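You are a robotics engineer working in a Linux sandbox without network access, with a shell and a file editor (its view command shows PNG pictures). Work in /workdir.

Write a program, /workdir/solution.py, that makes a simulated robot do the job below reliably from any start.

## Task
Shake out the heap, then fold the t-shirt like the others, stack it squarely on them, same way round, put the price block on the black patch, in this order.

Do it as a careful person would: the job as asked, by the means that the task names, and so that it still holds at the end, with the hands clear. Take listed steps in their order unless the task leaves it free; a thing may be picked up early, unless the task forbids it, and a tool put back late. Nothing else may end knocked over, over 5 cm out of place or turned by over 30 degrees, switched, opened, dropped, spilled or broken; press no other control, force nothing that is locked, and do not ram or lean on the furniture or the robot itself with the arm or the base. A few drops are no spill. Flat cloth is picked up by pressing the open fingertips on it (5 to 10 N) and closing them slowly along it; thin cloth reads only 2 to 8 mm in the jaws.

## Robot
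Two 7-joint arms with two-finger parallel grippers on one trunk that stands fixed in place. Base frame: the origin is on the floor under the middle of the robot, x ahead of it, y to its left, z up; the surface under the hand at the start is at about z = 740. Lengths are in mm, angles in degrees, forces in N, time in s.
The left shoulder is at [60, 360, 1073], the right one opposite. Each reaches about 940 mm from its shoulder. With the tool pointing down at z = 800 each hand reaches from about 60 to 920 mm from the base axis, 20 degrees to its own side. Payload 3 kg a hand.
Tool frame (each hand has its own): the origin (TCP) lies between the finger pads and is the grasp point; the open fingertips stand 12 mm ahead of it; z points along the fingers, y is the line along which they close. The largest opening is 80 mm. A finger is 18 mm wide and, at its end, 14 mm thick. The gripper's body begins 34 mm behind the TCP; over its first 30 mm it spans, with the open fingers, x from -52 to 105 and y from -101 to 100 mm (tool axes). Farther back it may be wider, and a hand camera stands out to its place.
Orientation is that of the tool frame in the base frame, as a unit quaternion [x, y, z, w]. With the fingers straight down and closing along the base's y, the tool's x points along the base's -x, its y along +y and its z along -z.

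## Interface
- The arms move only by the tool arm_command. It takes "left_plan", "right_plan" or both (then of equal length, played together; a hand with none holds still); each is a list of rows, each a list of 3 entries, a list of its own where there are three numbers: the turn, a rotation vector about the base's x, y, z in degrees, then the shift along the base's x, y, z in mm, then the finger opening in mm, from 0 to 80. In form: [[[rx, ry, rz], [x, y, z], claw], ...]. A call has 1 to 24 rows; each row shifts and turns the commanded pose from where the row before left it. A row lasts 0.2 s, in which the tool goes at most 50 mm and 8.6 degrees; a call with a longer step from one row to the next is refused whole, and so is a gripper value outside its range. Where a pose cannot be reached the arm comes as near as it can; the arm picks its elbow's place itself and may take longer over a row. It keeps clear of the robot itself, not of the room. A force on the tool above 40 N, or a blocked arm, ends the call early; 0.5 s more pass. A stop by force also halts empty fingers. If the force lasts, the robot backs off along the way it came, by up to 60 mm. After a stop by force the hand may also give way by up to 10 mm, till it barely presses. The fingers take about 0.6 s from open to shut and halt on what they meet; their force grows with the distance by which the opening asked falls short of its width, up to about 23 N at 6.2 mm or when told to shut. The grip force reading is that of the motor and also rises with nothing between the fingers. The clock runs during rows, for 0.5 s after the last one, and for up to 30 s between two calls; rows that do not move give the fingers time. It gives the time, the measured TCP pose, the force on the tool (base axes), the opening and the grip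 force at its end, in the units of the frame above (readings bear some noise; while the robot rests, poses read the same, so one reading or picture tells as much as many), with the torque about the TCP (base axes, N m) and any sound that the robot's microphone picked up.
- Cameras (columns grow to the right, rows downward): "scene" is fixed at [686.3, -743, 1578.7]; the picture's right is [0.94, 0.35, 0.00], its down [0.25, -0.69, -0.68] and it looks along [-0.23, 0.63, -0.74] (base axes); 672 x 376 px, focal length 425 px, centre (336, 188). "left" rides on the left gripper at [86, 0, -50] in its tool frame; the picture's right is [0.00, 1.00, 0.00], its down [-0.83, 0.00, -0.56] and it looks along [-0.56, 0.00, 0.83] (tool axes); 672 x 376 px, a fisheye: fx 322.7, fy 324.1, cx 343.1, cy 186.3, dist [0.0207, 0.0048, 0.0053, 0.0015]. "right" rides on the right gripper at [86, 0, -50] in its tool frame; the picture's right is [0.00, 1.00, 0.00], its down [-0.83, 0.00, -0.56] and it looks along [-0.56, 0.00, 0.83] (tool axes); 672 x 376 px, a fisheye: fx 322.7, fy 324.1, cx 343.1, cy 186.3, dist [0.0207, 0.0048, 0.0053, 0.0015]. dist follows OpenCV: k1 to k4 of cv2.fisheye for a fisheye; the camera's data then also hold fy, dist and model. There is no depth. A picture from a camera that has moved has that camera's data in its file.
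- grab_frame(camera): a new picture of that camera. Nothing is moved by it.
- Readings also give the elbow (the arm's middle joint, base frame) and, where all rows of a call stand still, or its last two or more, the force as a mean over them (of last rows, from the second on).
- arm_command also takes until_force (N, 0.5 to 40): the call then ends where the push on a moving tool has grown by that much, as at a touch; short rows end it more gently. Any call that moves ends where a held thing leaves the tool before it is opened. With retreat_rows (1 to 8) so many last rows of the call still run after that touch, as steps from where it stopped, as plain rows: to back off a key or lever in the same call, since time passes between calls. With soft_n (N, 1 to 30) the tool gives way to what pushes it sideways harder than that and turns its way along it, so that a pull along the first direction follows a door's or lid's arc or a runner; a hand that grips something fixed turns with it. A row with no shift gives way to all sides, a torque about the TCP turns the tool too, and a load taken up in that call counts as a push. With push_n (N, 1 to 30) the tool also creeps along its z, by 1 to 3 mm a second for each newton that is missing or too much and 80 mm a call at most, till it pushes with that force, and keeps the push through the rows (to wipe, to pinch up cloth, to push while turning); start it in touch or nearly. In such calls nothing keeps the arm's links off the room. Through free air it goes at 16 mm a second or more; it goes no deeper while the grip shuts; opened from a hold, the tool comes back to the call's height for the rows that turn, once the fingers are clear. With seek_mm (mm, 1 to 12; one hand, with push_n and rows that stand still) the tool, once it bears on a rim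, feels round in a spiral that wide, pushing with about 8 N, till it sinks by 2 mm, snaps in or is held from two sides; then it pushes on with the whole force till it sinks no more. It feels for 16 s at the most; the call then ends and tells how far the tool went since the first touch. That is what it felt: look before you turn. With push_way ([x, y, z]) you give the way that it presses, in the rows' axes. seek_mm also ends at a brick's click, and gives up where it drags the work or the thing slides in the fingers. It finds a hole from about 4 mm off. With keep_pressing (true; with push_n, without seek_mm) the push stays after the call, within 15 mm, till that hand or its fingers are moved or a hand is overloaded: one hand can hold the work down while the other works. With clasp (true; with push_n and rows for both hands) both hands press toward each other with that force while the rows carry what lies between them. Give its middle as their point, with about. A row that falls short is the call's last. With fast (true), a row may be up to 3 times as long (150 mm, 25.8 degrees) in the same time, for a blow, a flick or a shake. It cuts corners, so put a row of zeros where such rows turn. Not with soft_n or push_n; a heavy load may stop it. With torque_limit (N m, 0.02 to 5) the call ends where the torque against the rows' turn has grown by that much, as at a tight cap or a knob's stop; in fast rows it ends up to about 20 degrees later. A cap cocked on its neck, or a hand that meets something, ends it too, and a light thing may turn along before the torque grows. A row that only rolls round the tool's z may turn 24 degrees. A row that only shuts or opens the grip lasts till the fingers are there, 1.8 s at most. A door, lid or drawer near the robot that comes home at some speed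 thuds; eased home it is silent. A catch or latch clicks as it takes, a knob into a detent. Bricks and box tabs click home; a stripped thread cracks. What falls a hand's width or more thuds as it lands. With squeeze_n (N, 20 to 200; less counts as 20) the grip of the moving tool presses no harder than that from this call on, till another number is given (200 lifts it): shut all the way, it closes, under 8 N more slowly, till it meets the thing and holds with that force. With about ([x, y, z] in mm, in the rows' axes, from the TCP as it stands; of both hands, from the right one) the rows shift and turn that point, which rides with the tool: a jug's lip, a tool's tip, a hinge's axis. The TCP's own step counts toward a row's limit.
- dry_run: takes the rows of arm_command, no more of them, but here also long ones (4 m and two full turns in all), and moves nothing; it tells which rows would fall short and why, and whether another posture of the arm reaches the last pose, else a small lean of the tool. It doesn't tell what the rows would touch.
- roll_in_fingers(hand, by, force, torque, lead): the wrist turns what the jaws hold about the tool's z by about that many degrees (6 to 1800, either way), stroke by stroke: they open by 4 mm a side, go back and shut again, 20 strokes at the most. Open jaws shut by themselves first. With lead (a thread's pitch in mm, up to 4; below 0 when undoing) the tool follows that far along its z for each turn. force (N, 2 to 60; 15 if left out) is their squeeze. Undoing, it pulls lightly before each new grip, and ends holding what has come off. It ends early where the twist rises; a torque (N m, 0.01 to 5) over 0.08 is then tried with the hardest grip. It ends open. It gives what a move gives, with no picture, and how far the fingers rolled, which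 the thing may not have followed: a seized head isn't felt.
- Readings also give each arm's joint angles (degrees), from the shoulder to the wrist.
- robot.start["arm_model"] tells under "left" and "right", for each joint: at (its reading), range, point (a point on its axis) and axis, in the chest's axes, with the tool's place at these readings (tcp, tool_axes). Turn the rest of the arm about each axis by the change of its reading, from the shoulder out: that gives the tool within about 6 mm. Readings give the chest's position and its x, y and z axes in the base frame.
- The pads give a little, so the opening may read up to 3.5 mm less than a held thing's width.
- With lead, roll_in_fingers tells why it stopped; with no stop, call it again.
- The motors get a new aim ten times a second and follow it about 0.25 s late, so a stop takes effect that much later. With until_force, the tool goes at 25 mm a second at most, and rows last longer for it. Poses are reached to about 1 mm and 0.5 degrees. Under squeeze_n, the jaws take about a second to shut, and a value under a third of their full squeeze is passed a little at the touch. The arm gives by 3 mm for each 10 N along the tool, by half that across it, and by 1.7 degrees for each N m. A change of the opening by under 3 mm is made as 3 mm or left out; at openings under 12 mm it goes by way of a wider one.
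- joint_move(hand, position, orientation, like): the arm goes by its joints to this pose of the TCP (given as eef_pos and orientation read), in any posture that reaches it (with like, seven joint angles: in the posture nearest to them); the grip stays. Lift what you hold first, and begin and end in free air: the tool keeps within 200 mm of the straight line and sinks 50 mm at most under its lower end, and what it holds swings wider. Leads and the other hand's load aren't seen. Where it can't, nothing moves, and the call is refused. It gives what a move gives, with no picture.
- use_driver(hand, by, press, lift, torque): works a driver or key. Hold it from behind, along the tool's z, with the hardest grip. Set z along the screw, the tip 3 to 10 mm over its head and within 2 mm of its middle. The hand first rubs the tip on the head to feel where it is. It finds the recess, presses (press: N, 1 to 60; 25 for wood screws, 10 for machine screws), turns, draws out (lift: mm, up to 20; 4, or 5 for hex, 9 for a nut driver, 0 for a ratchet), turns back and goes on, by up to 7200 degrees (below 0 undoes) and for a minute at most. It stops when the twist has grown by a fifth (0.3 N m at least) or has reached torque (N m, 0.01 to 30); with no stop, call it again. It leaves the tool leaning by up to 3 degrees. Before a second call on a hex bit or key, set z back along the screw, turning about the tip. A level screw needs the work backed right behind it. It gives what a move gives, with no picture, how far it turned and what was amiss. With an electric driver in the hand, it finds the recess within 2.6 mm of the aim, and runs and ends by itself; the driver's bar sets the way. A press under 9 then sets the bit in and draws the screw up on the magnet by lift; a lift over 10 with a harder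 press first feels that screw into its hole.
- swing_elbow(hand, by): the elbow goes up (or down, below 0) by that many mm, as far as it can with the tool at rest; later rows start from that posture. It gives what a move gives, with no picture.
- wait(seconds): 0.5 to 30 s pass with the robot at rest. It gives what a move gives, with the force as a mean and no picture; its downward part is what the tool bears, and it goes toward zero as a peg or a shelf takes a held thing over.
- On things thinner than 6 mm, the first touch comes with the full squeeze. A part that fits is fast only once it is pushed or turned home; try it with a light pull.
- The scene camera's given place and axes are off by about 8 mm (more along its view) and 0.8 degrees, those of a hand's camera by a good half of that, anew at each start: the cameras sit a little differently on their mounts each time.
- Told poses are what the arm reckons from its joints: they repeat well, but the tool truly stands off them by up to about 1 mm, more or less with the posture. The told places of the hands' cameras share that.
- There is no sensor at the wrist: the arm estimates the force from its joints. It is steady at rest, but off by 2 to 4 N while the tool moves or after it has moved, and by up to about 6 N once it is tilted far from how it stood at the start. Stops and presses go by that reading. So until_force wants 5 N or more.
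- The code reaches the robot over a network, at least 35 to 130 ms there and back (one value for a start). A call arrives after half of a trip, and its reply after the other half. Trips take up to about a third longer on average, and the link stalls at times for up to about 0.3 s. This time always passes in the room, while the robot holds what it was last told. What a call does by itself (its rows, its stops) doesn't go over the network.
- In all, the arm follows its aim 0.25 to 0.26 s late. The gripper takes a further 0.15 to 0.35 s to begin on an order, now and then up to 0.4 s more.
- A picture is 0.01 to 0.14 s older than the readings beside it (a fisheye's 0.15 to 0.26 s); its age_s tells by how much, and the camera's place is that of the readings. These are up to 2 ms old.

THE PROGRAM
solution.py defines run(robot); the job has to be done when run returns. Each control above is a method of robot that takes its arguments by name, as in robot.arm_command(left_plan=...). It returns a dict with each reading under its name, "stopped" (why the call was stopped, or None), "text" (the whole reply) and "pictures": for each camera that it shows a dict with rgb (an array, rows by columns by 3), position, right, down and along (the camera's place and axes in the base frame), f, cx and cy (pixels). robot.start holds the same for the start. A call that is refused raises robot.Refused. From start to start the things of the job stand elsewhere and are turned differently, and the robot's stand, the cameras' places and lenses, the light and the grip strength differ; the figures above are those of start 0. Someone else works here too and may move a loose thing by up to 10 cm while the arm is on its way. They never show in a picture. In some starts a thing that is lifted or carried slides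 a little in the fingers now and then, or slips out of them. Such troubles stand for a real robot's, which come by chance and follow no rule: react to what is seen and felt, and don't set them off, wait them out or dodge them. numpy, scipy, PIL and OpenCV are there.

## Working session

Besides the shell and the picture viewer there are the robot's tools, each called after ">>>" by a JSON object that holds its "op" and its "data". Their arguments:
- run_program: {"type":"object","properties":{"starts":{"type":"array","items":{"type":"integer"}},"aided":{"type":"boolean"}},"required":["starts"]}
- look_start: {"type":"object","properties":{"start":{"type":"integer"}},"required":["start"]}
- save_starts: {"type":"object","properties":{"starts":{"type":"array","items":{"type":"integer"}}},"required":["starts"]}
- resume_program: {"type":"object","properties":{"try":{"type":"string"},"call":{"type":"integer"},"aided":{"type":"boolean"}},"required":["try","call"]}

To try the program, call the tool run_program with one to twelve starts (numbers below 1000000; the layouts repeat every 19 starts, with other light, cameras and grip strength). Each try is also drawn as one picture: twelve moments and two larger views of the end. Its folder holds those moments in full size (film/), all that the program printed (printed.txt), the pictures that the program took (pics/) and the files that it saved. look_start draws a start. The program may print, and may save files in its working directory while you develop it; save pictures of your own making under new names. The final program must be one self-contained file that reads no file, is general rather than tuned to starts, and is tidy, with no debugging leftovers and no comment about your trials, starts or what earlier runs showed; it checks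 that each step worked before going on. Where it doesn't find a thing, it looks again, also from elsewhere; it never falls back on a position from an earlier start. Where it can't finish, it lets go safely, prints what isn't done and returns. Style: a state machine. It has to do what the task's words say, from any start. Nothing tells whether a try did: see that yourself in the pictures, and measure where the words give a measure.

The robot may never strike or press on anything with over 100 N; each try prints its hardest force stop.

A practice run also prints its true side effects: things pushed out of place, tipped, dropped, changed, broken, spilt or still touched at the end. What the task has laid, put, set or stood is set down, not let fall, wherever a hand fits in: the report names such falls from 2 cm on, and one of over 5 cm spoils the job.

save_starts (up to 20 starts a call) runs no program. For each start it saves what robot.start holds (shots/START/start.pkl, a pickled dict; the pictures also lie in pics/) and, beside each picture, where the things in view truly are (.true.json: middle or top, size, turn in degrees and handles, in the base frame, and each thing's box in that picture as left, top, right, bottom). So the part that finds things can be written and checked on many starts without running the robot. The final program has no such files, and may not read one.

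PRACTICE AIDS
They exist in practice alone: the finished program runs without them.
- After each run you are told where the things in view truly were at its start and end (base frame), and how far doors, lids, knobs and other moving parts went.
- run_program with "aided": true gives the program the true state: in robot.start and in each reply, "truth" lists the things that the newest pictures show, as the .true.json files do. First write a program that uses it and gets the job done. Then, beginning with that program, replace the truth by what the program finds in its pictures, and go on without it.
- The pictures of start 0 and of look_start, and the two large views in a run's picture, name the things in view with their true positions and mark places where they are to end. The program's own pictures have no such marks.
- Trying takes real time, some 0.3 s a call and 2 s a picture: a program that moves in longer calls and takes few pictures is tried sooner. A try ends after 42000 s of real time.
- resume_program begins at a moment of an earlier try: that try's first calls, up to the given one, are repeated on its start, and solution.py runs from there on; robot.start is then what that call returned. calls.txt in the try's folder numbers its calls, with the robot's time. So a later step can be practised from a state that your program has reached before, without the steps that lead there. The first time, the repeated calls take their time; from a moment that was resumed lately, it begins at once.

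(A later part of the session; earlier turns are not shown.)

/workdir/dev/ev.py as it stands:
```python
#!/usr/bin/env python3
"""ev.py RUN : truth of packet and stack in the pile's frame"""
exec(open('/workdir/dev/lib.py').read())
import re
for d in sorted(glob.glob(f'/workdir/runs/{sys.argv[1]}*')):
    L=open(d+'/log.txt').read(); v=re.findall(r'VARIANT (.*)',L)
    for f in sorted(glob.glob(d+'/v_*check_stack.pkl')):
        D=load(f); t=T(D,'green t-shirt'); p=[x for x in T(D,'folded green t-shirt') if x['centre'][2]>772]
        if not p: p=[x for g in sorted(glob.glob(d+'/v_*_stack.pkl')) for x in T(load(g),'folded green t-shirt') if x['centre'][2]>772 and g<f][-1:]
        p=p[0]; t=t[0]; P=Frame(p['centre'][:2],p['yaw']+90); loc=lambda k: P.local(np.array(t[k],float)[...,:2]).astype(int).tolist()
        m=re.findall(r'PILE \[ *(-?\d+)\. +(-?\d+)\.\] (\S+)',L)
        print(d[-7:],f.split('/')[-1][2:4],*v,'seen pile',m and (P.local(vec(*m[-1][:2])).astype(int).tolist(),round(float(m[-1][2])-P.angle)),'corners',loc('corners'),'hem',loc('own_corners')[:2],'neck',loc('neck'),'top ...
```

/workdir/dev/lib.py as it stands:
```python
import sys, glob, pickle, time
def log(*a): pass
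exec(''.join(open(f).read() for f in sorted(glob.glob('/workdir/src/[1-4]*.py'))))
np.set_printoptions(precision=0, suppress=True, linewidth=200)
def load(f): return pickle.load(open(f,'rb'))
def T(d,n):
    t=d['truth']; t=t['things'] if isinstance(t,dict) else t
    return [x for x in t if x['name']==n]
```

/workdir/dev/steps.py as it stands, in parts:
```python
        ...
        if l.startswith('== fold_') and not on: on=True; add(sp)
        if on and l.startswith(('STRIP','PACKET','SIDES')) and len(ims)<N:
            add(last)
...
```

>>> {"op": "run_program", "data": {"starts": [96,98,100,101,103,105,106,107,108,109,110,111], "aided": true}}

```text
start 96: the program ran to its end; ended at 354 s after 283 calls; force stops 0; side effects: none; picture: runs/047_start96/film.png
truly, at the start (base frame, mm): green t-shirt middle [677.0, 442.0, 775.0], its own corners (two of the hem, then the upper outer ends) [[641.0, 349.0, 742.0], [703.0, 416.0, 741.0], [776.0, 464.0, 741.0], [577.0, 467.0, 741.0]], the middle of its top edge [698.0, 545.0, 748.0], 23% lying open; price block middle [630.0, -193.0, 755.0], turned -63.0 degrees; black patch top [780.0, -320.0, 754.0], turned -46.0 degrees; folded green t-shirt middle [901.0, -207.0, 782.0], turned -44.0 degrees; pine display board middle [866.0, -236.0, 747.0], turned -46.0 degrees; folded green t-shirt middle [902.0, -199.0, 762.0], turned -47.0 degrees
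truly, at the end (base frame, mm): green t-shirt middle [893.0, -202.0, 805.0], its own corners (two of the hem, then the upper outer ends) [[917.0, -107.0, 800.0], [960.0, -164.0, 804.0], [937.0, -216.0, 802.0], [889.0, -199.0, 805.0]], the middle of its top edge [947.0, -118.0, 794.0], 30% lying open; price block middle [784.0, -314.0, 769.0], turned -43.0 degrees; black patch top [786.0, -314.0, 754.0], turned -43.0 degrees; pine display board middle [868.0, -227.0, 747.0], turned -43.0 degrees; folded green t-shirt middle [902.0, -197.0, 782.0], turned -42.0 degrees; folded green t-shirt middle [902.0, -189.0, 762.0], turned -45.0 degrees
Done

start 98: the program ran to its end; ended at 530 s after 408 calls; force stops 0; side effects: none; picture: runs/047_start98/film.png
truly, at the start (base frame, mm): green t-shirt middle [660.0, 389.0, 775.0], its own corners (two of the hem, then the upper outer ends) [[617.0, 299.0, 742.0], [683.0, 362.0, 741.0], [760.0, 403.0, 741.0], [562.0, 423.0, 741.0]], the middle of its top edge [689.0, 490.0, 748.0], 23% lying open; price block middle [616.0, -195.0, 755.0], turned -60.0 degrees; black patch top [835.0, -304.0, 754.0], turned -35.0 degrees; folded green t-shirt middle [934.0, -172.0, 782.0], turned -34.0 degrees; pine display board middle [904.0, -206.0, 747.0], turned -35.0 degrees; folded green t-shirt middle [930.0, -162.0, 762.0], turned -37.0 degrees
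truly, at the end (base frame, mm): green t-shirt middle [918.0, -175.0, 804.0], its own corners (two of the hem, then the upper outer ends) [[908.0, -66.0, 801.0], [1001.0, -133.0, 798.0], [976.0, -160.0, 813.0], [937.0, -155.0, 797.0]], the middle of its top edge [955.0, -85.0, 794.0], 32% lying open; price block middle [830.0, -294.0, 769.0], turned -34.0 degrees; black patch top [835.0, -295.0, 754.0], turned -35.0 degrees; pine display board middle [903.0, -196.0, 747.0], turned -35.0 degrees; folded green t-shirt middle [932.0, -162.0, 782.0], turned -34.0 degrees; folded green t-shirt middle [929.0, -152.0, 762.0], turned -36.0 degrees
Done

start 100: the program ran to its end; ended at 346 s after 283 calls; force stops 0; side effects: none; picture: runs/047_start100/film.png
truly, at the start (base frame, mm): green t-shirt middle [683.0, 422.0, 775.0], its own corners (two of the hem, then the upper outer ends) [[608.0, 356.0, 742.0], [693.0, 387.0, 741.0], [781.0, 395.0, 741.0], [605.0, 491.0, 741.0]], the middle of its top edge [749.0, 503.0, 748.0], 22% lying open; price block middle [653.0, -217.0, 755.0], turned -40.0 degrees; black patch top [831.0, -316.0, 754.0], turned -41.0 degrees; folded green t-shirt middle [942.0, -193.0, 782.0], turned -39.0 degrees; pine display board middle [910.0, -225.0, 747.0], turned -41.0 degrees; folded green t-shirt middle [940.0, -184.0, 762.0], turned -42.0 degrees
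truly, at the end (base frame, mm): green t-shirt middle [938.0, -188.0, 806.0], its own corners (two of the hem, then the upper outer ends) [[951.0, -87.0, 797.0], [1024.0, -157.0, 803.0], [989.0, -187.0, 811.0], [946.0, -175.0, 813.0]], the middle of its top edge [1000.0, -113.0, 794.0], 30% lying open; price block middle [833.0, -310.0, 769.0], turned -39.0 degrees; black patch top [836.0, -308.0, 754.0], turned -39.0 degrees; pine display board middle [911.0, -214.0, 747.0], turned -39.0 degrees; folded green t-shirt middle [942.0, -182.0, 782.0], turned -38.0 degrees; folded green t-shirt middle [939.0, -172.0, 762.0], turned -40.0 degrees
Done

start 101: the program ran to its end; ended at 312 s after 234 calls; force stops 0; side effects: none; picture: runs/047_start101/film.png
truly, at the start (base frame, mm): green t-shirt middle [795.0, 184.0, 775.0], its own corners (two of the hem, then the upper outer ends) [[695.0, 177.0, 742.0], [782.0, 150.0, 741.0], [856.0, 103.0, 741.0], [776.0, 286.0, 741.0]], the middle of its top edge [897.0, 208.0, 748.0], 22% lying open; price block middle [303.0, -232.0, 755.0], turned -89.0 degrees; black patch top [342.0, -414.0, 754.0], turned -96.0 degrees; folded green t-shirt middle [505.0, -435.0, 782.0], turned -95.0 degrees; folded green t-shirt middle [511.0, -431.0, 762.0], turned -97.0 degrees; pine display board middle [461.0, -427.0, 747.0], turned -96.0 degrees
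truly, at the end (base frame, mm): green t-shirt middle [495.0, -430.0, 804.0], its own corners (two of the hem, then the upper outer ends) [[578.0, -386.0, 797.0], [570.0, -495.0, 805.0], [508.0, -436.0, 804.0], [523.0, -398.0, 805.0]], the middle of its top edge [599.0, -438.0, 794.0], 32% lying open; price block middle [344.0, -415.0, 769.0], turned -96.0 degrees; black patch top [345.0, -416.0, 754.0], turned -95.0 degrees; folded green t-shirt middle [508.0, -435.0, 782.0], turned -94.0 degrees; folded green t-shirt middle [514.0, -430.0, 762.0], turned -97.0 degrees; pine display board middle [464.0, -427.0, 747.0], turned -95.0 degrees
Done

start 103: the program ran to its end; ended at 352 s after 263 calls; force stops 0; side effects: none; picture: runs/047_start103/film.png
truly, at the start (base frame, mm): green t-shirt middle [678.0, 419.0, 775.0], its own corners (two of the hem, then the upper outer ends) [[634.0, 330.0, 742.0], [701.0, 391.0, 741.0], [779.0, 432.0, 741.0], [580.0, 454.0, 741.0]], the middle of its top edge [708.0, 520.0, 748.0], 23% lying open; price block middle [631.0, -215.0, 755.0], turned -20.0 degrees; black patch top [800.0, -281.0, 754.0], turned -54.0 degrees; pine display board middle [897.0, -211.0, 747.0], turned -54.0 degrees
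truly, at the end (base frame, mm): green t-shirt middle [919.0, -189.0, 806.0], its own corners (two of the hem, then the upper outer ends) [[949.0, -83.0, 800.0], [995.0, -184.0, 803.0], [996.0, -206.0, 811.0], [947.0, -162.0, 805.0]], the middle of its top edge [1000.0, -129.0, 794.0], 32% lying open; price block middle [787.0, -276.0, 769.0], turned -53.0 degrees; black patch top [796.0, -271.0, 754.0], turned -53.0 degrees; pine display board middle [891.0, -198.0, 747.0], turned -53.0 degrees; folded green t-shirt middle [929.0, -173.0, 782.0], turned -51.0 degrees; folded green t-shirt middle [929.0, -167.0, 762.0], turned -54.0 degrees
Done

start 105: the program ran to its end; ended at 385 s after 296 calls; force stops 0; side effects: none; picture: runs/047_start105/film.png
truly, at the start (base frame, mm): green t-shirt middle [646.0, 500.0, 775.0], its own corners (two of the hem, then the upper outer ends) [[610.0, 407.0, 742.0], [672.0, 474.0, 741.0], [745.0, 522.0, 741.0], [545.0, 526.0, 741.0]], the middle of its top edge [667.0, 603.0, 748.0], 22% lying open; price block middle [633.0, -149.0, 755.0], turned -56.0 degrees; black patch top [810.0, -255.0, 754.0], turned -41.0 degrees
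truly, at the end (base frame, mm): green t-shirt middle [921.0, -135.0, 805.0], its own corners (two of the hem, then the upper outer ends) [[917.0, -51.0, 798.0], [994.0, -125.0, 796.0], [988.0, -127.0, 800.0], [920.0, -108.0, 799.0]], the middle of its top edge [978.0, -38.0, 795.0], 32% lying open; price block middle [809.0, -250.0, 769.0], turned -38.0 degrees; black patch top [814.0, -247.0, 754.0], turned -39.0 degrees; pine display board middle [890.0, -155.0, 747.0], turned -39.0 degrees; folded green t-shirt middle [922.0, -122.0, 782.0], turned -38.0 degrees; desk lamp middle [736.0, -722.0, 1088.0], turned -135.0 degrees; folded green t-shirt middle [920.0, -112.0, 762.0], turned -40.0 degrees
Done

start 106: the program ran to its end; ended at 296 s after 229 calls; force stops 0; side effects: none; picture: runs/047_start106/film.png
truly, at the start (base frame, mm): green t-shirt middle [747.0, 156.0, 775.0], its own corners (two of the hem, then the upper outer ends) [[647.0, 149.0, 742.0], [734.0, 122.0, 741.0], [808.0, 75.0, 741.0], [728.0, 258.0, 741.0]], the middle of its top edge [849.0, 179.0, 748.0], 22% lying open; price block middle [296.0, -247.0, 755.0], turned -76.0 degrees; black patch top [383.0, -473.0, 754.0], turned -84.0 degrees; folded green t-shirt middle [548.0, -461.0, 782.0], turned -83.0 degrees; folded green t-shirt middle [553.0, -452.0, 762.0], turned -86.0 degrees; pine display board middle [503.0, -461.0, 747.0], turned -84.0 degrees
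truly, at the end (base frame, mm): green t-shirt middle [549.0, -460.0, 804.0], its own corners (two of the hem, then the upper outer ends) [[625.0, -398.0, 802.0], [638.0, -524.0, 800.0], [573.0, -496.0, 807.0], [551.0, -453.0, 808.0]], the middle of its top edge [653.0, -438.0, 793.0], 32% lying open; price block middle [389.0, -472.0, 769.0], turned -84.0 degrees; black patch top [390.0, -472.0, 754.0], turned -84.0 degrees; folded green t-shirt middle [555.0, -458.0, 782.0], turned -82.0 degrees; folded green t-shirt middle [560.0, -449.0, 762.0], turned -85.0 degrees; pine display board middle [510.0, -459.0, 747.0], turned -84.0 degrees
Done

start 107: the program ran to its end; ended at 323 s after 240 calls; force stops 0; side effects: none; picture: runs/047_start107/film.png
truly, at the start (base frame, mm): green t-shirt middle [708.0, 174.0, 775.0], its own corners (two of the hem, then the upper outer ends) [[609.0, 186.0, 742.0], [689.0, 143.0, 741.0], [753.0, 83.0, 741.0], [708.0, 278.0, 741.0]], the middle of its top edge [813.0, 179.0, 748.0], 22% lying open; price block middle [370.0, -248.0, 755.0], turned -96.0 degrees; black patch top [404.0, -445.0, 754.0], turned -94.0 degrees; folded green t-shirt middle [568.0, -460.0, 782.0], turned -93.0 degrees; folded green t-shirt middle [574.0, -455.0, 762.0], turned -95.0 degrees; pine display board middle [523.0, -453.0, 747.0], turned -94.0 degrees
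truly, at the end (base frame, mm): green t-shirt middle [566.0, -464.0, 805.0], its own corners (two of the hem, then the upper outer ends) [[654.0, -406.0, 802.0], [634.0, -518.0, 800.0], [599.0, -504.0, 814.0], [586.0, -480.0, 818.0]], the middle of its top edge [672.0, -474.0, 794.0], 30% lying open; price block middle [405.0, -444.0, 769.0], turned -94.0 degrees; black patch top [409.0, -443.0, 754.0], turned -94.0 degrees; folded green t-shirt middle [573.0, -458.0, 782.0], turned -93.0 degrees; folded green t-shirt middle [579.0, -453.0, 762.0], turned -95.0 degrees; pine display board middle [529.0, -451.0, 747.0], turned -94.0 degrees
Done

start 108: the program ran to its end; ended at 341 s after 244 calls; force stops 0; side effects: none; picture: runs/047_start108/film.png
truly, at the start (base frame, mm): green t-shirt middle [719.0, 116.0, 775.0], its own corners (two of the hem, then the upper outer ends) [[625.0, 82.0, 742.0], [717.0, 80.0, 741.0], [801.0, 56.0, 741.0], [672.0, 209.0, 741.0]], the middle of its top edge [810.0, 168.0, 748.0], 23% lying open; price block middle [359.0, -289.0, 755.0], turned -106.0 degrees; black patch top [392.0, -460.0, 754.0], turned -91.0 degrees; folded green t-shirt middle [557.0, -467.0, 782.0], turned -90.0 degrees; folded green t-shirt middle [563.0, -462.0, 762.0], turned -92.0 degrees; pine display board middle [512.0, -462.0, 747.0], turned -91.0 degrees
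truly, at the end (base frame, mm): green t-shirt middle [552.0, -457.0, 806.0], its own corners (two of the hem, then the upper outer ends) [[631.0, -429.0, 801.0], [636.0, -514.0, 797.0], [589.0, -470.0, 799.0], [565.0, -417.0, 811.0]], the middle of its top edge [650.0, -448.0, 795.0], 29% lying open; price block middle [399.0, -459.0, 769.0], turned -91.0 degrees; black patch top [399.0, -460.0, 754.0], turned -89.0 degrees; folded green t-shirt middle [563.0, -460.0, 782.0], turned -88.0 degrees; folded green t-shirt middle [570.0, -455.0, 762.0], turned -90.0 degrees; pine display board middle [519.0, -457.0, 747.0], turned -89.0 degrees
Done

start 109: the program ran to its end; ended at 320 s after 233 calls; force stops 0; side effects: none; picture: runs/047_start109/film.png
truly, at the start (base frame, mm): green t-shirt middle [763.0, 183.0, 775.0], its own corners (two of the hem, then the upper outer ends) [[663.0, 185.0, 742.0], [748.0, 150.0, 741.0], [817.0, 97.0, 741.0], [753.0, 286.0, 741.0]], the middle of its top edge [867.0, 198.0, 748.0], 23% lying open; price block middle [294.0, -251.0, 755.0], turned -108.0 degrees; black patch top [360.0, -447.0, 754.0], turned -94.0 degrees; folded green t-shirt middle [524.0, -461.0, 782.0], turned -93.0 degrees; folded green t-shirt middle [530.0, -457.0, 762.0], turned -95.0 degrees; pine display board middle [479.0, -455.0, 747.0], turned -94.0 degrees
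truly, at the end (base frame, mm): green t-shirt middle [516.0, -461.0, 805.0], its own corners (two of the hem, then the upper outer ends) [[590.0, -439.0, 802.0], [586.0, -513.0, 802.0], [552.0, -500.0, 806.0], [519.0, -464.0, 808.0]], the middle of its top edge [616.0, -469.0, 794.0], 30% lying open; folded green t-shirt middle [529.0, -462.0, 782.0], turned -93.0 degrees; folded green t-shirt middle [535.0, -458.0, 762.0], turned -96.0 degrees; pine display board middle [485.0, -455.0, 747.0], turned -94.0 degrees
Done

start 110: the program ran to its end; ended at 391 s after 310 calls; force stops 0; side effects: none; picture: runs/047_start110/film.png
truly, at the start (base frame, mm): green t-shirt middle [654.0, 406.0, 775.0], its own corners (two of the hem, then the upper outer ends) [[594.0, 326.0, 742.0], [671.0, 374.0, 741.0], [755.0, 400.0, 741.0], [563.0, 458.0, 741.0]], the middle of its top edge [701.0, 500.0, 748.0], 23% lying open; price block middle [647.0, -201.0, 755.0], turned -23.0 degrees; black patch top [827.0, -314.0, 754.0], turned -35.0 degrees; pine display board middle [896.0, -216.0, 747.0], turned -35.0 degrees; folded green t-shirt middle [925.0, -181.0, 782.0], turned -34.0 degrees
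truly, at the end (base frame, mm): green t-shirt middle [926.0, -168.0, 805.0], its own corners (two of the hem, then the upper outer ends) [[932.0, -66.0, 800.0], [1012.0, -130.0, 806.0], [957.0, -178.0, 803.0], [916.0, -110.0, 809.0]], the middle of its top edge [981.0, -84.0, 793.0], 29% lying open; price block middle [828.0, -302.0, 769.0], turned -33.0 degrees; black patch top [832.0, -302.0, 754.0], turned -32.0 degrees; pine display board middle [896.0, -201.0, 747.0], turned -32.0 degrees; folded green t-shirt middle [923.0, -165.0, 782.0], turned -31.0 degrees; folded green t-shirt middle [919.0, -155.0, 762.0], turned -34.0 degrees
Done

start 111: the program ran to its end; ended at 375 s after 273 calls; force stops 1, the hardest at 42 N; side effects: none; picture: runs/047_start111/film.png
truly, at the start (base frame, mm): green t-shirt middle [713.0, -103.0, 775.0], its own corners (two of the hem, then the upper outer ends) [[622.0, -144.0, 742.0], [713.0, -139.0, 741.0], [798.0, -157.0, 741.0], [659.0, -14.0, 741.0]], the middle of its top edge [800.0, -44.0, 748.0], 23% lying open; price block middle [294.0, -484.0, 755.0], turned -96.0 degrees; black patch top [345.0, -668.0, 754.0], turned -90.0 degrees; desk lamp middle [-40.0, -981.0, 1088.0], turned -180.0 degrees; top left craft chest drawer middle [-131.0, -959.0, 693.0], slid to 0.0 (shut 0.0, open 343.0)
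truly, at the end (base frame, mm): green t-shirt middle [507.0, -670.0, 805.0], its own corners (two of the hem, then the upper outer ends) [[581.0, -603.0, 799.0], [578.0, -729.0, 797.0], [555.0, -716.0, 808.0], [531.0, -672.0, 813.0]], the middle of its top edge [615.0, -671.0, 794.0], 31% lying open; price block middle [351.0, -667.0, 769.0], turned -90.0 degrees; black patch top [354.0, -668.0, 754.0], turned -89.0 degrees; folded green t-shirt middle [519.0, -668.0, 782.0], turned -88.0 degrees; folded green t-shirt middle [525.0, -663.0, 762.0], turned -90.0 degrees; pine display board middle [474.0, -665.0, 747.0], turned -89.0 degrees
truly, parts that move: top left craft chest drawer slides from 0 (shut) to 343 (open) mm: 0 at the start, 0 to 0 on the way, 0 at the end
place_block: stopped in row 7 (right hand): the force on the tool passed its limit at 42 N (the readings are from after the stop); the commanded pose is now the measured one
Done
```

```bash
cd /workdir && python3 dev/st.py /tmp/a.png 047 && python3 dev/ev.py 047 && python3 dev/fl.py 047 && grep -c . runs/047_start*/log.txt | tr '\n' ' '; grep -H "TROUBLE\|SHELF\|>>" runs/047_start*/log.txt | cut -c1-200; sed -n '/== place_block/,$p' runs/047_start111/log.txt | cut -c1-200;  sed -n '/== place_block/,$p' runs/047_start109/log.txt | cut -c1-200
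```

```text
tart100 40 18 seen pile ([0, 0], 0) corners [[-93, -86], [77, -95], [75, 97], [-93, 80]] hem [[80, 50], [70, -50]] neck [89, -4] top 827 mid [-8, 0]
tart101 38 34 seen pile ([-1, 0], 0) corners [[-97, -87], [78, -91], [82, 89], [-97, 90]] hem [[64, 54], [66, -55]] neck [90, 4] top 822 mid [-13, 3]
tart103 40 18 seen pile ([-2, -3], 0) corners [[-111, -89], [68, -102], [73, 96], [-95, 88]] hem [[71, 57], [44, -50]] neck [82, -10] top 827 mid [-16, -6]
tart105 42 18 seen pile ([-1, -3], 2) corners [[-93, -93], [98, -87], [80, 91], [-102, 75]] hem [[53, 48], [40, -58]] neck [99, 7] top 824 mid [-11, -6]
tart106 37 34 seen pile ([2, 0], 0) corners [[-89, 86], [-93, -92], [91, -84], [88, 90]] hem [[78, 50], [73, -76]] neck [100, 6] top 823 mid [-5, 0]
tart107 38 34 seen pile ([0, -1], -1) corners [[-95, -86], [90, -87], [89, 82], [-91, 77]] hem [[79, 53], [63, -58]] neck [99, -12] top 826 mid [-6, -6]
tart108 38 18 seen pile ([0, 1], 0) corners [[-95, 84], [-95, -81], [87, -77], [75, 91]] hem [[69, 28], [70, -57]] neck [86, 9] top 825 mid [-10, 3]
tart109 38 18 seen pile ([0, 0], -1) corners [[-99, 85], [-98, -82], [80, -88], [78, 89]] hem [[59, 26], [59, -46]] neck [87, -2] top 823 mid [-13, 1]
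tart110 43 34 seen pile ([-1, -2], -1) corners [[-89, -86], [89, -92], [101, 65], [-79, 90]] hem [[89, 42], [74, -58]] neck [98, -8] top 825 mid [-1, -3]
tart111 40 34 seen pile ([-1, 0], -1) corners [[-92, 88], [-95, -88], [86, -90], [85, 88]] hem [[63, 62], [56, -63]] neck [95, -6] top 824 mid [-12, -1]
start96 41 18 seen pile ([-1, -1], 1) corners [[-92, -80], [89, -73], [59, 107], [-97, 84]] hem [[76, 48], [63, -21]] neck [88, 18] top 823 mid [-10, 3]
start98 61 34 seen pile ([-1, 0], 1) corners [[-93, -95], [81, -70], [52, 113], [-110, 89]] hem [[67, 72], [62, -42]] neck [77, 22] top 824 mid [-18, 4]
047_start96 18 188x183 w ('6.9', '5.9') table [ 10. -36.] hang [ 41. -25.] fwd [-21. -16.] end [ 49. -21.] z [800. 804.] [-99. -88.][ 94. 101.]
047_start98 34 185x186 w ('6.8', '6.8') table [ 15. -27.] hang [ 56. -44.] fwd [-16. -33.] end [ 71. -44.] z [801. 799.] [-110.  -91.][ 84. 107.]
047_start100 18 190x188 w ('7.0', '6.6') table [  4. -14.] hang [ 42. -44.] fwd [-16. -22.] end [ 51. -50.] z [797. 803.] [-103.  -97.][ 92. 100.]
047_start101 34 190x186 w ('7.0', '7.0') table [ 28. -13.] hang [ 46. -52.] fwd [-20. -12.] end [ 54. -55.] z [797. 805.] [-105.  -95.][ 98. 100.]
047_start103 18 199x193 w ('6.5', '6.2') table [12. -8.] hang [ 59. -41.] fwd [-15. -22.] end [ 61. -47.] z [800. 803.] [-114. -104.][ 90. 100.]
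047_start105 18 200x189 w ('5.7', '5.7') table [ -0. -55.] hang [ 44. -57.] fwd [-37. -39.] end [ 50. -57.] z [799. 796.] [-106. -100.][99. 96.]
047_start106 34 189x184 w ('6.7', '6.9') table [ 36. -42.] hang [ 46. -62.] fwd [-14. -20.] end [ 50. -77.] z [802. 800.] [-97. -98.][101.  95.]
047_start107 34 186x170 w ('6.0', '6.8') table [ 12. -27.] hang [ 48. -45.] fwd [-34. -44.] end [ 57. -56.] z [802. 800.] [-99. -95.][101.  85.]
047_start108 18 182x168 w ('8.0', '7.5') table [  9. -17.] hang [ 28. -46.] fwd [-26. -21.] end [ 28. -58.] z [801. 797.] [-99. -84.][91. 88.]
047_start109 18 190x181 w ('7.5', '7.0') table [16. -3.] hang [ 23. -37.] fwd [-40. -35.] end [ 28. -45.] z [802. 802.] [-105.  -90.][95. 96.]
047_start110 34 190x185 w ('5.7', '6.2') table [ 13. -45.] hang [ 44. -48.] fwd [-42. -38.] end [ 46. -54.] z [800. 806.] [-103.  -97.][100.  91.]
047_start111 34 195x185 w ('6.6', '6.5') table [  5. -24.] hang [ 54. -53.] fwd [ -5. -13.] end [ 64. -63.] z [799. 797.] [-104.  -93.][101.  98.]
runs/047_start100/log.txt:237 runs/047_start101/log.txt:200 runs/047_start103/log.txt:219 runs/047_start105/log.txt:243 runs/047_start106/log.txt:196 runs/047_start107/log.txt:204 runs/047_start108/log.txt:208 runs/047_start109/log.txt:199 runs/047_start110/log.txt:257 runs/047_start111/log.txt:231 runs/047_start96/log.txt:237 runs/047_start98/log.txt:331 runs/047_start100/log.txt:      >> stopped in row 5 (right hand): the force on the tool changed by as much as was asked; the commanded pose now lies on the row's line, as far along as the tool got
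runs/047_start101/log.txt:      >> stopped in row 5 (right hand): the force on the tool changed by as much as was asked; the commanded pose now lies on the row's line, as far along as the tool got
runs/047_start103/log.txt:      >> stopped in row 3 (right hand): the force on the tool changed by as much as was asked; the commanded pose now lies on the row's line, as far along as the tool got
runs/047_start105/log.txt:      >> stopped in row 5 (right hand): the force on the tool changed by as much as was asked; the commanded pose now lies on the row's line, as far along as the tool got
runs/047_start106/log.txt:      >> stopped in row 5 (right hand): the force on the tool changed by as much as was asked; the commanded pose now lies on the row's line, as far along as the tool got
runs/047_start107/log.txt:      >> stopped in row 5 (right hand): the force on the tool changed by as much as was asked; the commanded pose now lies on the row's line, as far along as the tool got
runs/047_start108/log.txt:      >> stopped in row 5 (right hand): the force on the tool changed by as much as was asked; the commanded pose now lies on the row's line, as far along as the tool got
runs/047_start109/log.txt:      >> stopped in row 5 (right hand): the force on the tool changed by as much as was asked; the commanded pose now lies on the row's line, as far along as the tool got
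runs/047_start110/log.txt:      >> stopped in row 5 (right hand): the force on the tool changed by as much as was asked; the commanded pose now lies on the row's line, as far along as the tool got
runs/047_start111/log.txt:      >> stopped in row 7 (right hand): the force on the tool passed its limit at 42 N (the readings are from after the stop); the commanded pose is now the measured one
runs/047_start111/log.txt:TROUBLE stopped in row 7 (right hand): the force on the tool passed its limit at 42 N (the readings are from after the stop); the commanded pose is now the measured one
runs/047_start111/log.txt:      >> stopped in row 5 (right hand): the force on the tool changed by as much as was asked; the commanded pose now lies on the row's line, as far along as the tool got
runs/047_start96/log.txt:      >> stopped in row 5 (right hand): the force on the tool changed by as much as was asked; the commanded pose now lies on the row's line, as far along as the tool got
runs/047_start98/log.txt:      >> stopped in row 5 (right hand): the force on the tool changed by as much as was asked; the commanded pose now lies on the row's line, as far along as the tool got
== place_block (after call 238)
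#240 [1519s 348] place_block/see_block/search/look |l [610,360,940] Fz-1.2 w80.1 q[4,10,-4,126,1,44,0] Ey356 |r [323,-498,937] Fz-0.7 w79.6 q[-27,-15,0,154,0,67,0] Ey-360
#241 pic 45_place_block right 824.0 0.31 [[581, -603, 799], [578, -729, 797], [555, -716, 808], [531, -672, 813], [615, -671, 794]]
#243 [1521s 350] place_block |r [294,-484,890] Fz-0.2 w79.6 q[-25,-20,-1,169,-6,48,-15] Ey-348
#244 pic 46_place_block right 824.0 0.31 [[581, -603, 799], [578, -729, 797], [555, -716, 808], [531, -672, 813], [615, -671, 794]]
#246 [1523s 352] place_block |r [293,-485,783] Fz1.2 w79.6 q[-26,6,-2,168,-11,24,-11] Ey-413
      >> stopped in row 7 (right hand): the force on the tool passed its limit at 42 N (the readings are from after the stop); the commanded pose is now the measured one
TROUBLE stopped in row 7 (right hand): the force on the tool passed its limit at 42 N (the readings are from after the stop); the commanded pose is now the measured one
#248 [1524s 353] let_go |r [293,-484,879] Fz-4.1 w39.6 q[-25,-18,-2,169,-6,46,-15] Ey-354
== place_block (after call 248)
#250 [1525s 355] place_block/see_block/search/look |l [610,360,940] Fz-0.3 w80.1 q[4,10,-4,126,1,44,0] Ey356 |r [324,-501,937] Fz-0.6 w79.6 q[-27,-14,-2,153,0,68,0] Ey-364
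#251 pic 47_place_block right 824.0 0.31 [[581, -603, 799], [578, -729, 797], [555, -716, 808], [531, -672, 813], [615, -671, 794]]
#253 [1528s 356] place_block/see_block/search/look |l [610,360,940] Fz-0.3 w80.1 q[4,10,-4,126,1,44,0] Ey356 |r [342,-434,936] Fz-0.3 w79.6 q[-19,-16,5,155,1,67,-1] Ey-351
#254 pic 48_place_block right 824.0 0.31 [[581, -603, 799], [578, -729, 797], [555, -716, 808], [531, -672, 813], [615, -671, 794]]
#256 [1530s 357] place_block |r [311,-427,890] Fz-1.4 w79.6 q[-18,-20,4,168,-1,50,-10] Ey-345
#257 pic 49_place_block right 824.0 0.31 [[581, -603, 799], [578, -729, 797], [555, -716, 808], [531, -672, 813], [615, -671, 794]]
#259 [1533s 361] place_block |r [311,-427,760] Fz-1.6 w50.0 q[-19,12,2,166,-10,20,-3] Ey-403
#261 [1536s 364] place_block |r [350,-667,784] Fz-2.7 w50.0 q[-35,20,-9,143,-15,30,-30] Ey-475
#263 [1542s 366] place_block |r [351,-667,775] Fz-1.8 w50.0 q[-36,21,-8,143,-16,29,-29] Ey-481
      >> stopped in row 5 (right hand): the force on the tool changed by as much as was asked; the commanded pose now lies on the row's line, as far along as the tool got
#265 [1545s 368] place_block |r [350,-666,865] Fz-1.1 w72.1 q[-36,6,-8,144,-15,41,-32] Ey-437
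== check_block (after call 265)
#267 [1546s 370] check_block/see_block/search/look |l [610,360,940] Fz-0.2 w80.1 q[4,10,-4,126,1,44,0] Ey356 |r [375,-692,936] Fz-2.1 w80.1 q[-36,11,-10,123,2,73,-2] Ey-455
#268 pic 50_check_block right 824.0 0.31 [[581, -603, 799], [578, -729, 797], [555, -716, 808], [531, -672, 813], [615, -671, 794]]
BLOCK [-3.  1.] -90
#270 [1548s 372] check_block/look |l [610,360,940] Fz-0.6 w80.1 q[4,10,-4,126,1,44,0] Ey356 |r [530,-687,956] Fz-3.6 w80.1 q[-30,27,-5,95,2,85,-2] Ey-477
#271 pic 51_check_block right 824.0 0.31 [[581, -603, 799], [578, -729, 797], [555, -716, 808], [531, -672, 813], [615, -671, 794]]
#273 [1550s 375] park |l [610,360,940] Fz0.1 w80.1 q[4,10,-4,126,1,43,-1] Ey357 |r [568,-572,939] Fz-0.6 w80.1 q[-23,11,0,126,0,44,0] Ey-414
== place_block (after call 211)
#213 [1452s 302] place_block/see_block/search/look |l [610,376,940] Fz-0.2 w80.1 q[-7,10,5,126,-2,44,1] Ey369 |r [324,-232,936] Fz-1.0 w80.1 q[11,-16,16,155,3,68,-3] Ey-340
#214 pic 42_place_block right 823.0 0.3 [[590, -439, 802], [586, -513, 802], [552, -500, 806], [519, -464, 808], [616, -469, 794]]
#216 [1454s 304] place_block |r [294,-250,891] Fz-0.4 w80.1 q[7,-21,15,168,19,52,26] Ey-343
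#217 pic 43_place_block right 823.0 0.3 [[590, -439, 802], [586, -513, 802], [552, -500, 806], [519, -464, 808], [616, -469, 794]]
#219 [1457s 307] place_block |r [294,-250,760] Fz-1.4 w50.2 q[7,13,15,166,19,21,23] Ey-321
#221 [1460s 310] place_block |r [359,-445,784] Fz-1.4 w50.2 q[-11,9,-5,161,-5,24,-6] Ey-391
#223 [1466s 312] place_block |r [360,-444,774] Fz1.0 w49.9 q[-11,12,-4,161,-5,22,-6] Ey-393
      >> stopped in row 5 (right hand): the force on the tool changed by as much as was asked; the commanded pose now lies on the row's line, as far along as the tool got
#225 [1469s 314] place_block |r [360,-445,864] Fz-2.5 w71.9 q[-10,-8,-5,162,-5,40,-6] Ey-373
== check_block (after call 225)
#227 [1470s 315] check_block/see_block/search/look |l [610,376,940] Fz1.1 w80.1 q[-7,10,5,126,-2,44,1] Ey369 |r [393,-454,937] Fz-2.0 w80.1 q[-11,-6,-5,145,0,68,0] Ey-376
#228 pic 44_check_block right 823.0 0.3 [[590, -439, 802], [586, -513, 802], [552, -500, 806], [519, -464, 808], [616, -469, 794]]
BLOCK [-4.  2.] 88
#230 [1472s 317] check_block/look |l [610,376,940] Fz0.2 w80.1 q[-7,10,5,126,-1,44,1] Ey369 |r [543,-468,956] Fz-1.9 w80.1 q[-9,15,-4,114,1,78,-1] Ey-391
#231 pic 45_check_block right 823.0 0.3 [[590, -439, 802], [586, -513, 802], [552, -500, 806], [519, -464, 808], [616, -469, 794]]
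#233 [1474s 320] park |l [610,376,940] Fz0.1 w80.1 q[-6,10,5,126,-2,43,1] Ey369 |r [604,-440,940] Fz1.1 w80.1 q[-7,10,-2,126,0,43,0] Ey-378
```

View /tmp/a.png

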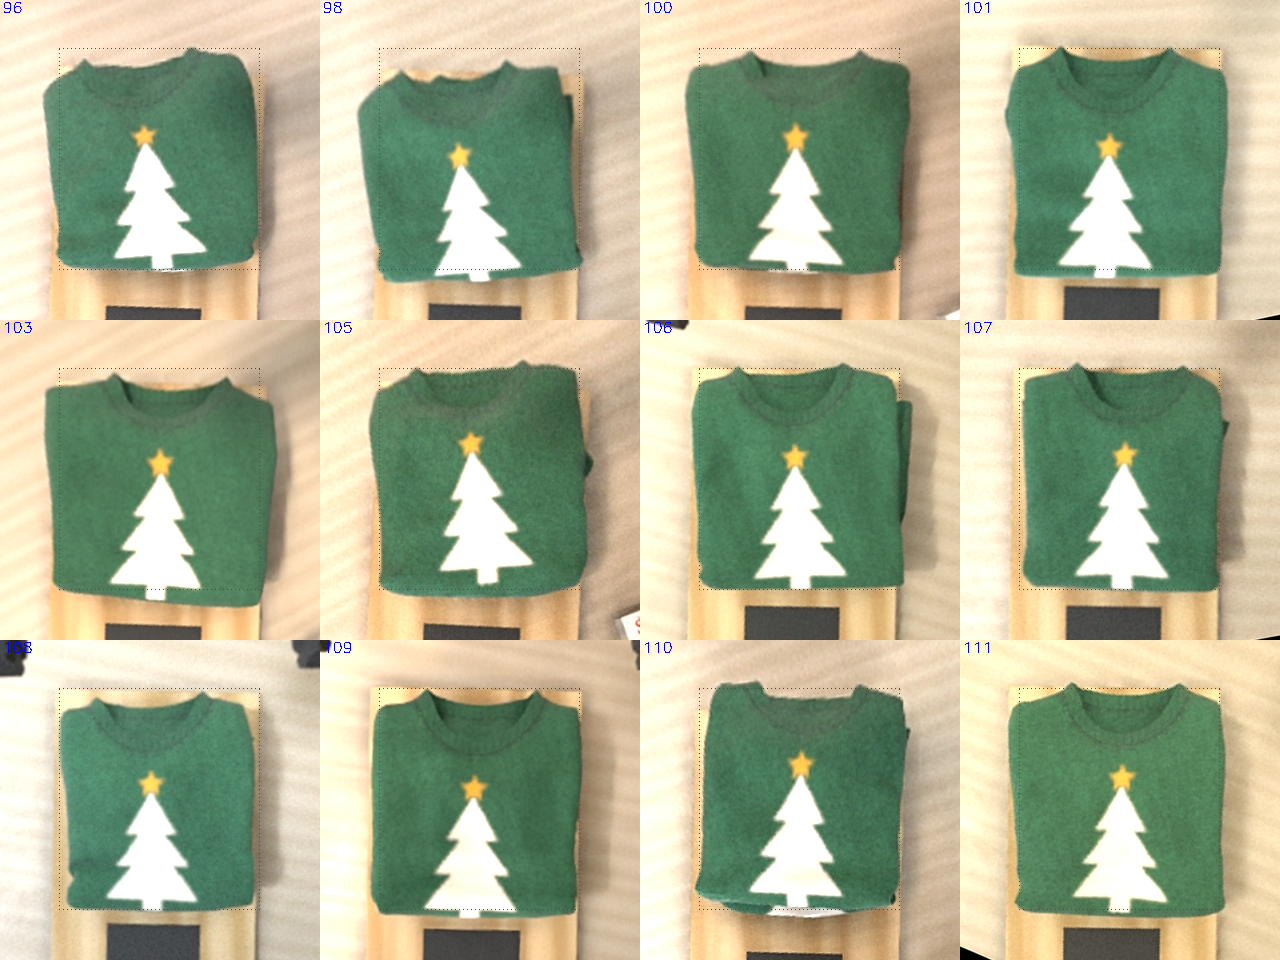

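```bash
cd /workdir && sed -i "s/('STRIP','PACKET','SIDES')/('PACKET','SIDES')/" dev/steps.py && python3 dev/steps.py /tmp/b.png 6 047 96 103 105 110 && grep -h "STRAIGHT\|PACKET\|^STACK\|^PILE\|^BOARD" runs/047_start{96,98,103,105,110}/log.txt | cut -c1-220
```

```text
STRAIGHT [599. 191.] -29.2 183 [(-150, 91, -93), (-95, 92, -91), (-40, 90, -91), (15, 89, -88), (70, 85, -83), (125, 79, -75), (180, 69, -67)] 189 collar 1 hem 145
PACKET [522. 236.] -27 189 184 fill 0.89
BOARD [ 780. -321.] 45.0 -81 343 58
BOARD [ 803. -295.] 45.0 -109 340 56
BOARD [ 752. -120.] 29.4 -113 179 83
BOARD [703.  64.] 14.5 -113 32 125
BOARD [595. -27.] 19.7 12 27 29
PILE [753.  25.] 21.8
PACKET [521. 235.] -26 188 183 fill 0.89
STACK [-99. -88.] [ 94. 101.] print 3944 [-52.   5.]
STRAIGHT [622. 201.] -29.6 155 [(-150, 81, -83), (-95, 79, -77), (-40, 76, -77), (15, 75, -76), (70, 72, -75), (125, 72, -73), (180, 73, -67)] 180 collar 2 hem 146
STRAIGHT [619. 193.] -28.6 174 [(-150, 87, -90), (-95, 87, -85), (-40, 87, -88), (15, 87, -87), (70, 86, -85), (125, 82, -80), (180, 75, -71)] 177 collar 1 hem 156
PACKET [534. 242.] -28 184 187 fill 0.88
BOARD [ 833. -301.] 55.8 -117 333 104
BOARD [ 711. -176.] 37.6 -56 201 23
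BOARD [618. -10.] 19.8 -16 21 30
BOARD [572. -30.] 20.0 9 24 26
PILE [731.  24.] 21.8
PACKET [535. 241.] -28 185 186 fill 0.88
STACK [-110.  -91.] [ 84. 107.] print 3644 [-68.   6.]
STRAIGHT [584. 178.] -25.8 188 [(-150, 97, -97), (-95, 95, -95), (-40, 92, -93), (15, 93, -90), (70, 96, -81), (125, 94, -70), (180, 87, -57)] 196 collar 0 hem 152
PACKET [505. 217.] -21 200 194 fill 0.89
BOARD [ 797. -283.] 35.0 -116 334 40
BOARD [ 737. -135.] 20.8 -88 171 55
BOARD [688.  23.] 7.1 -67 49 110
BOARD [583. -47.] 11.9 19 34 41
PILE [746. -17.] 13.7
PACKET [505. 219.] -21 199 193 fill 0.89
STACK [-114. -104.] [ 90. 100.] print 3824 [-61.   1.]
STRAIGHT [577. 252.] -26.4 169 [(-150, 87, -88), (-95, 86, -85), (-40, 82, -81), (15, 79, -83), (70, 77, -90), (125, 66, -93), (180, 53, -87)] 195 collar 3 hem 146
PACKET [496. 293.] -28 200 189 fill 0.86
BOARD [ 809. -258.] 50.2 -115 367 68
BOARD [743. -99.] 33.0 -112 222 59
BOARD [612.  22.] 14.0 -12 47 36
BOARD [553.  14.] 12.5 23 42 38
PILE [716.  40.] 15.3
PACKET [496. 293.] -28 200 189 fill 0.87
STACK [-106. -100.] [99. 96.] print 4156 [-44.  -2.]
STRAIGHT [585. 190.] -21.3 173 [(-150, 83, -86), (-95, 86, -86), (-40, 87, -87), (15, 88, -89), (70, 86, -87), (125, 84, -86), (180, 74, -82)] 195 collar 2 hem 162
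PACKET [505. 227.] -23 190 185 fill 0.89
BOARD [ 822. -314.] 54.2 -106 346 73
BOARD [ 841. -289.] 53.7 -132 348 76
BOARD [ 732. -166.] 35.9 -80 208 25
BOARD [812. -59.] 33.0 -190 180 150
BOARD [603. -34.] 20.0 7 34 34
PILE [764.  20.] 21.3
PACKET [507. 226.] -23 190 185 fill 0.89
STACK [-103.  -97.] [100.  91.] print 3704 [-49.   2.]
```

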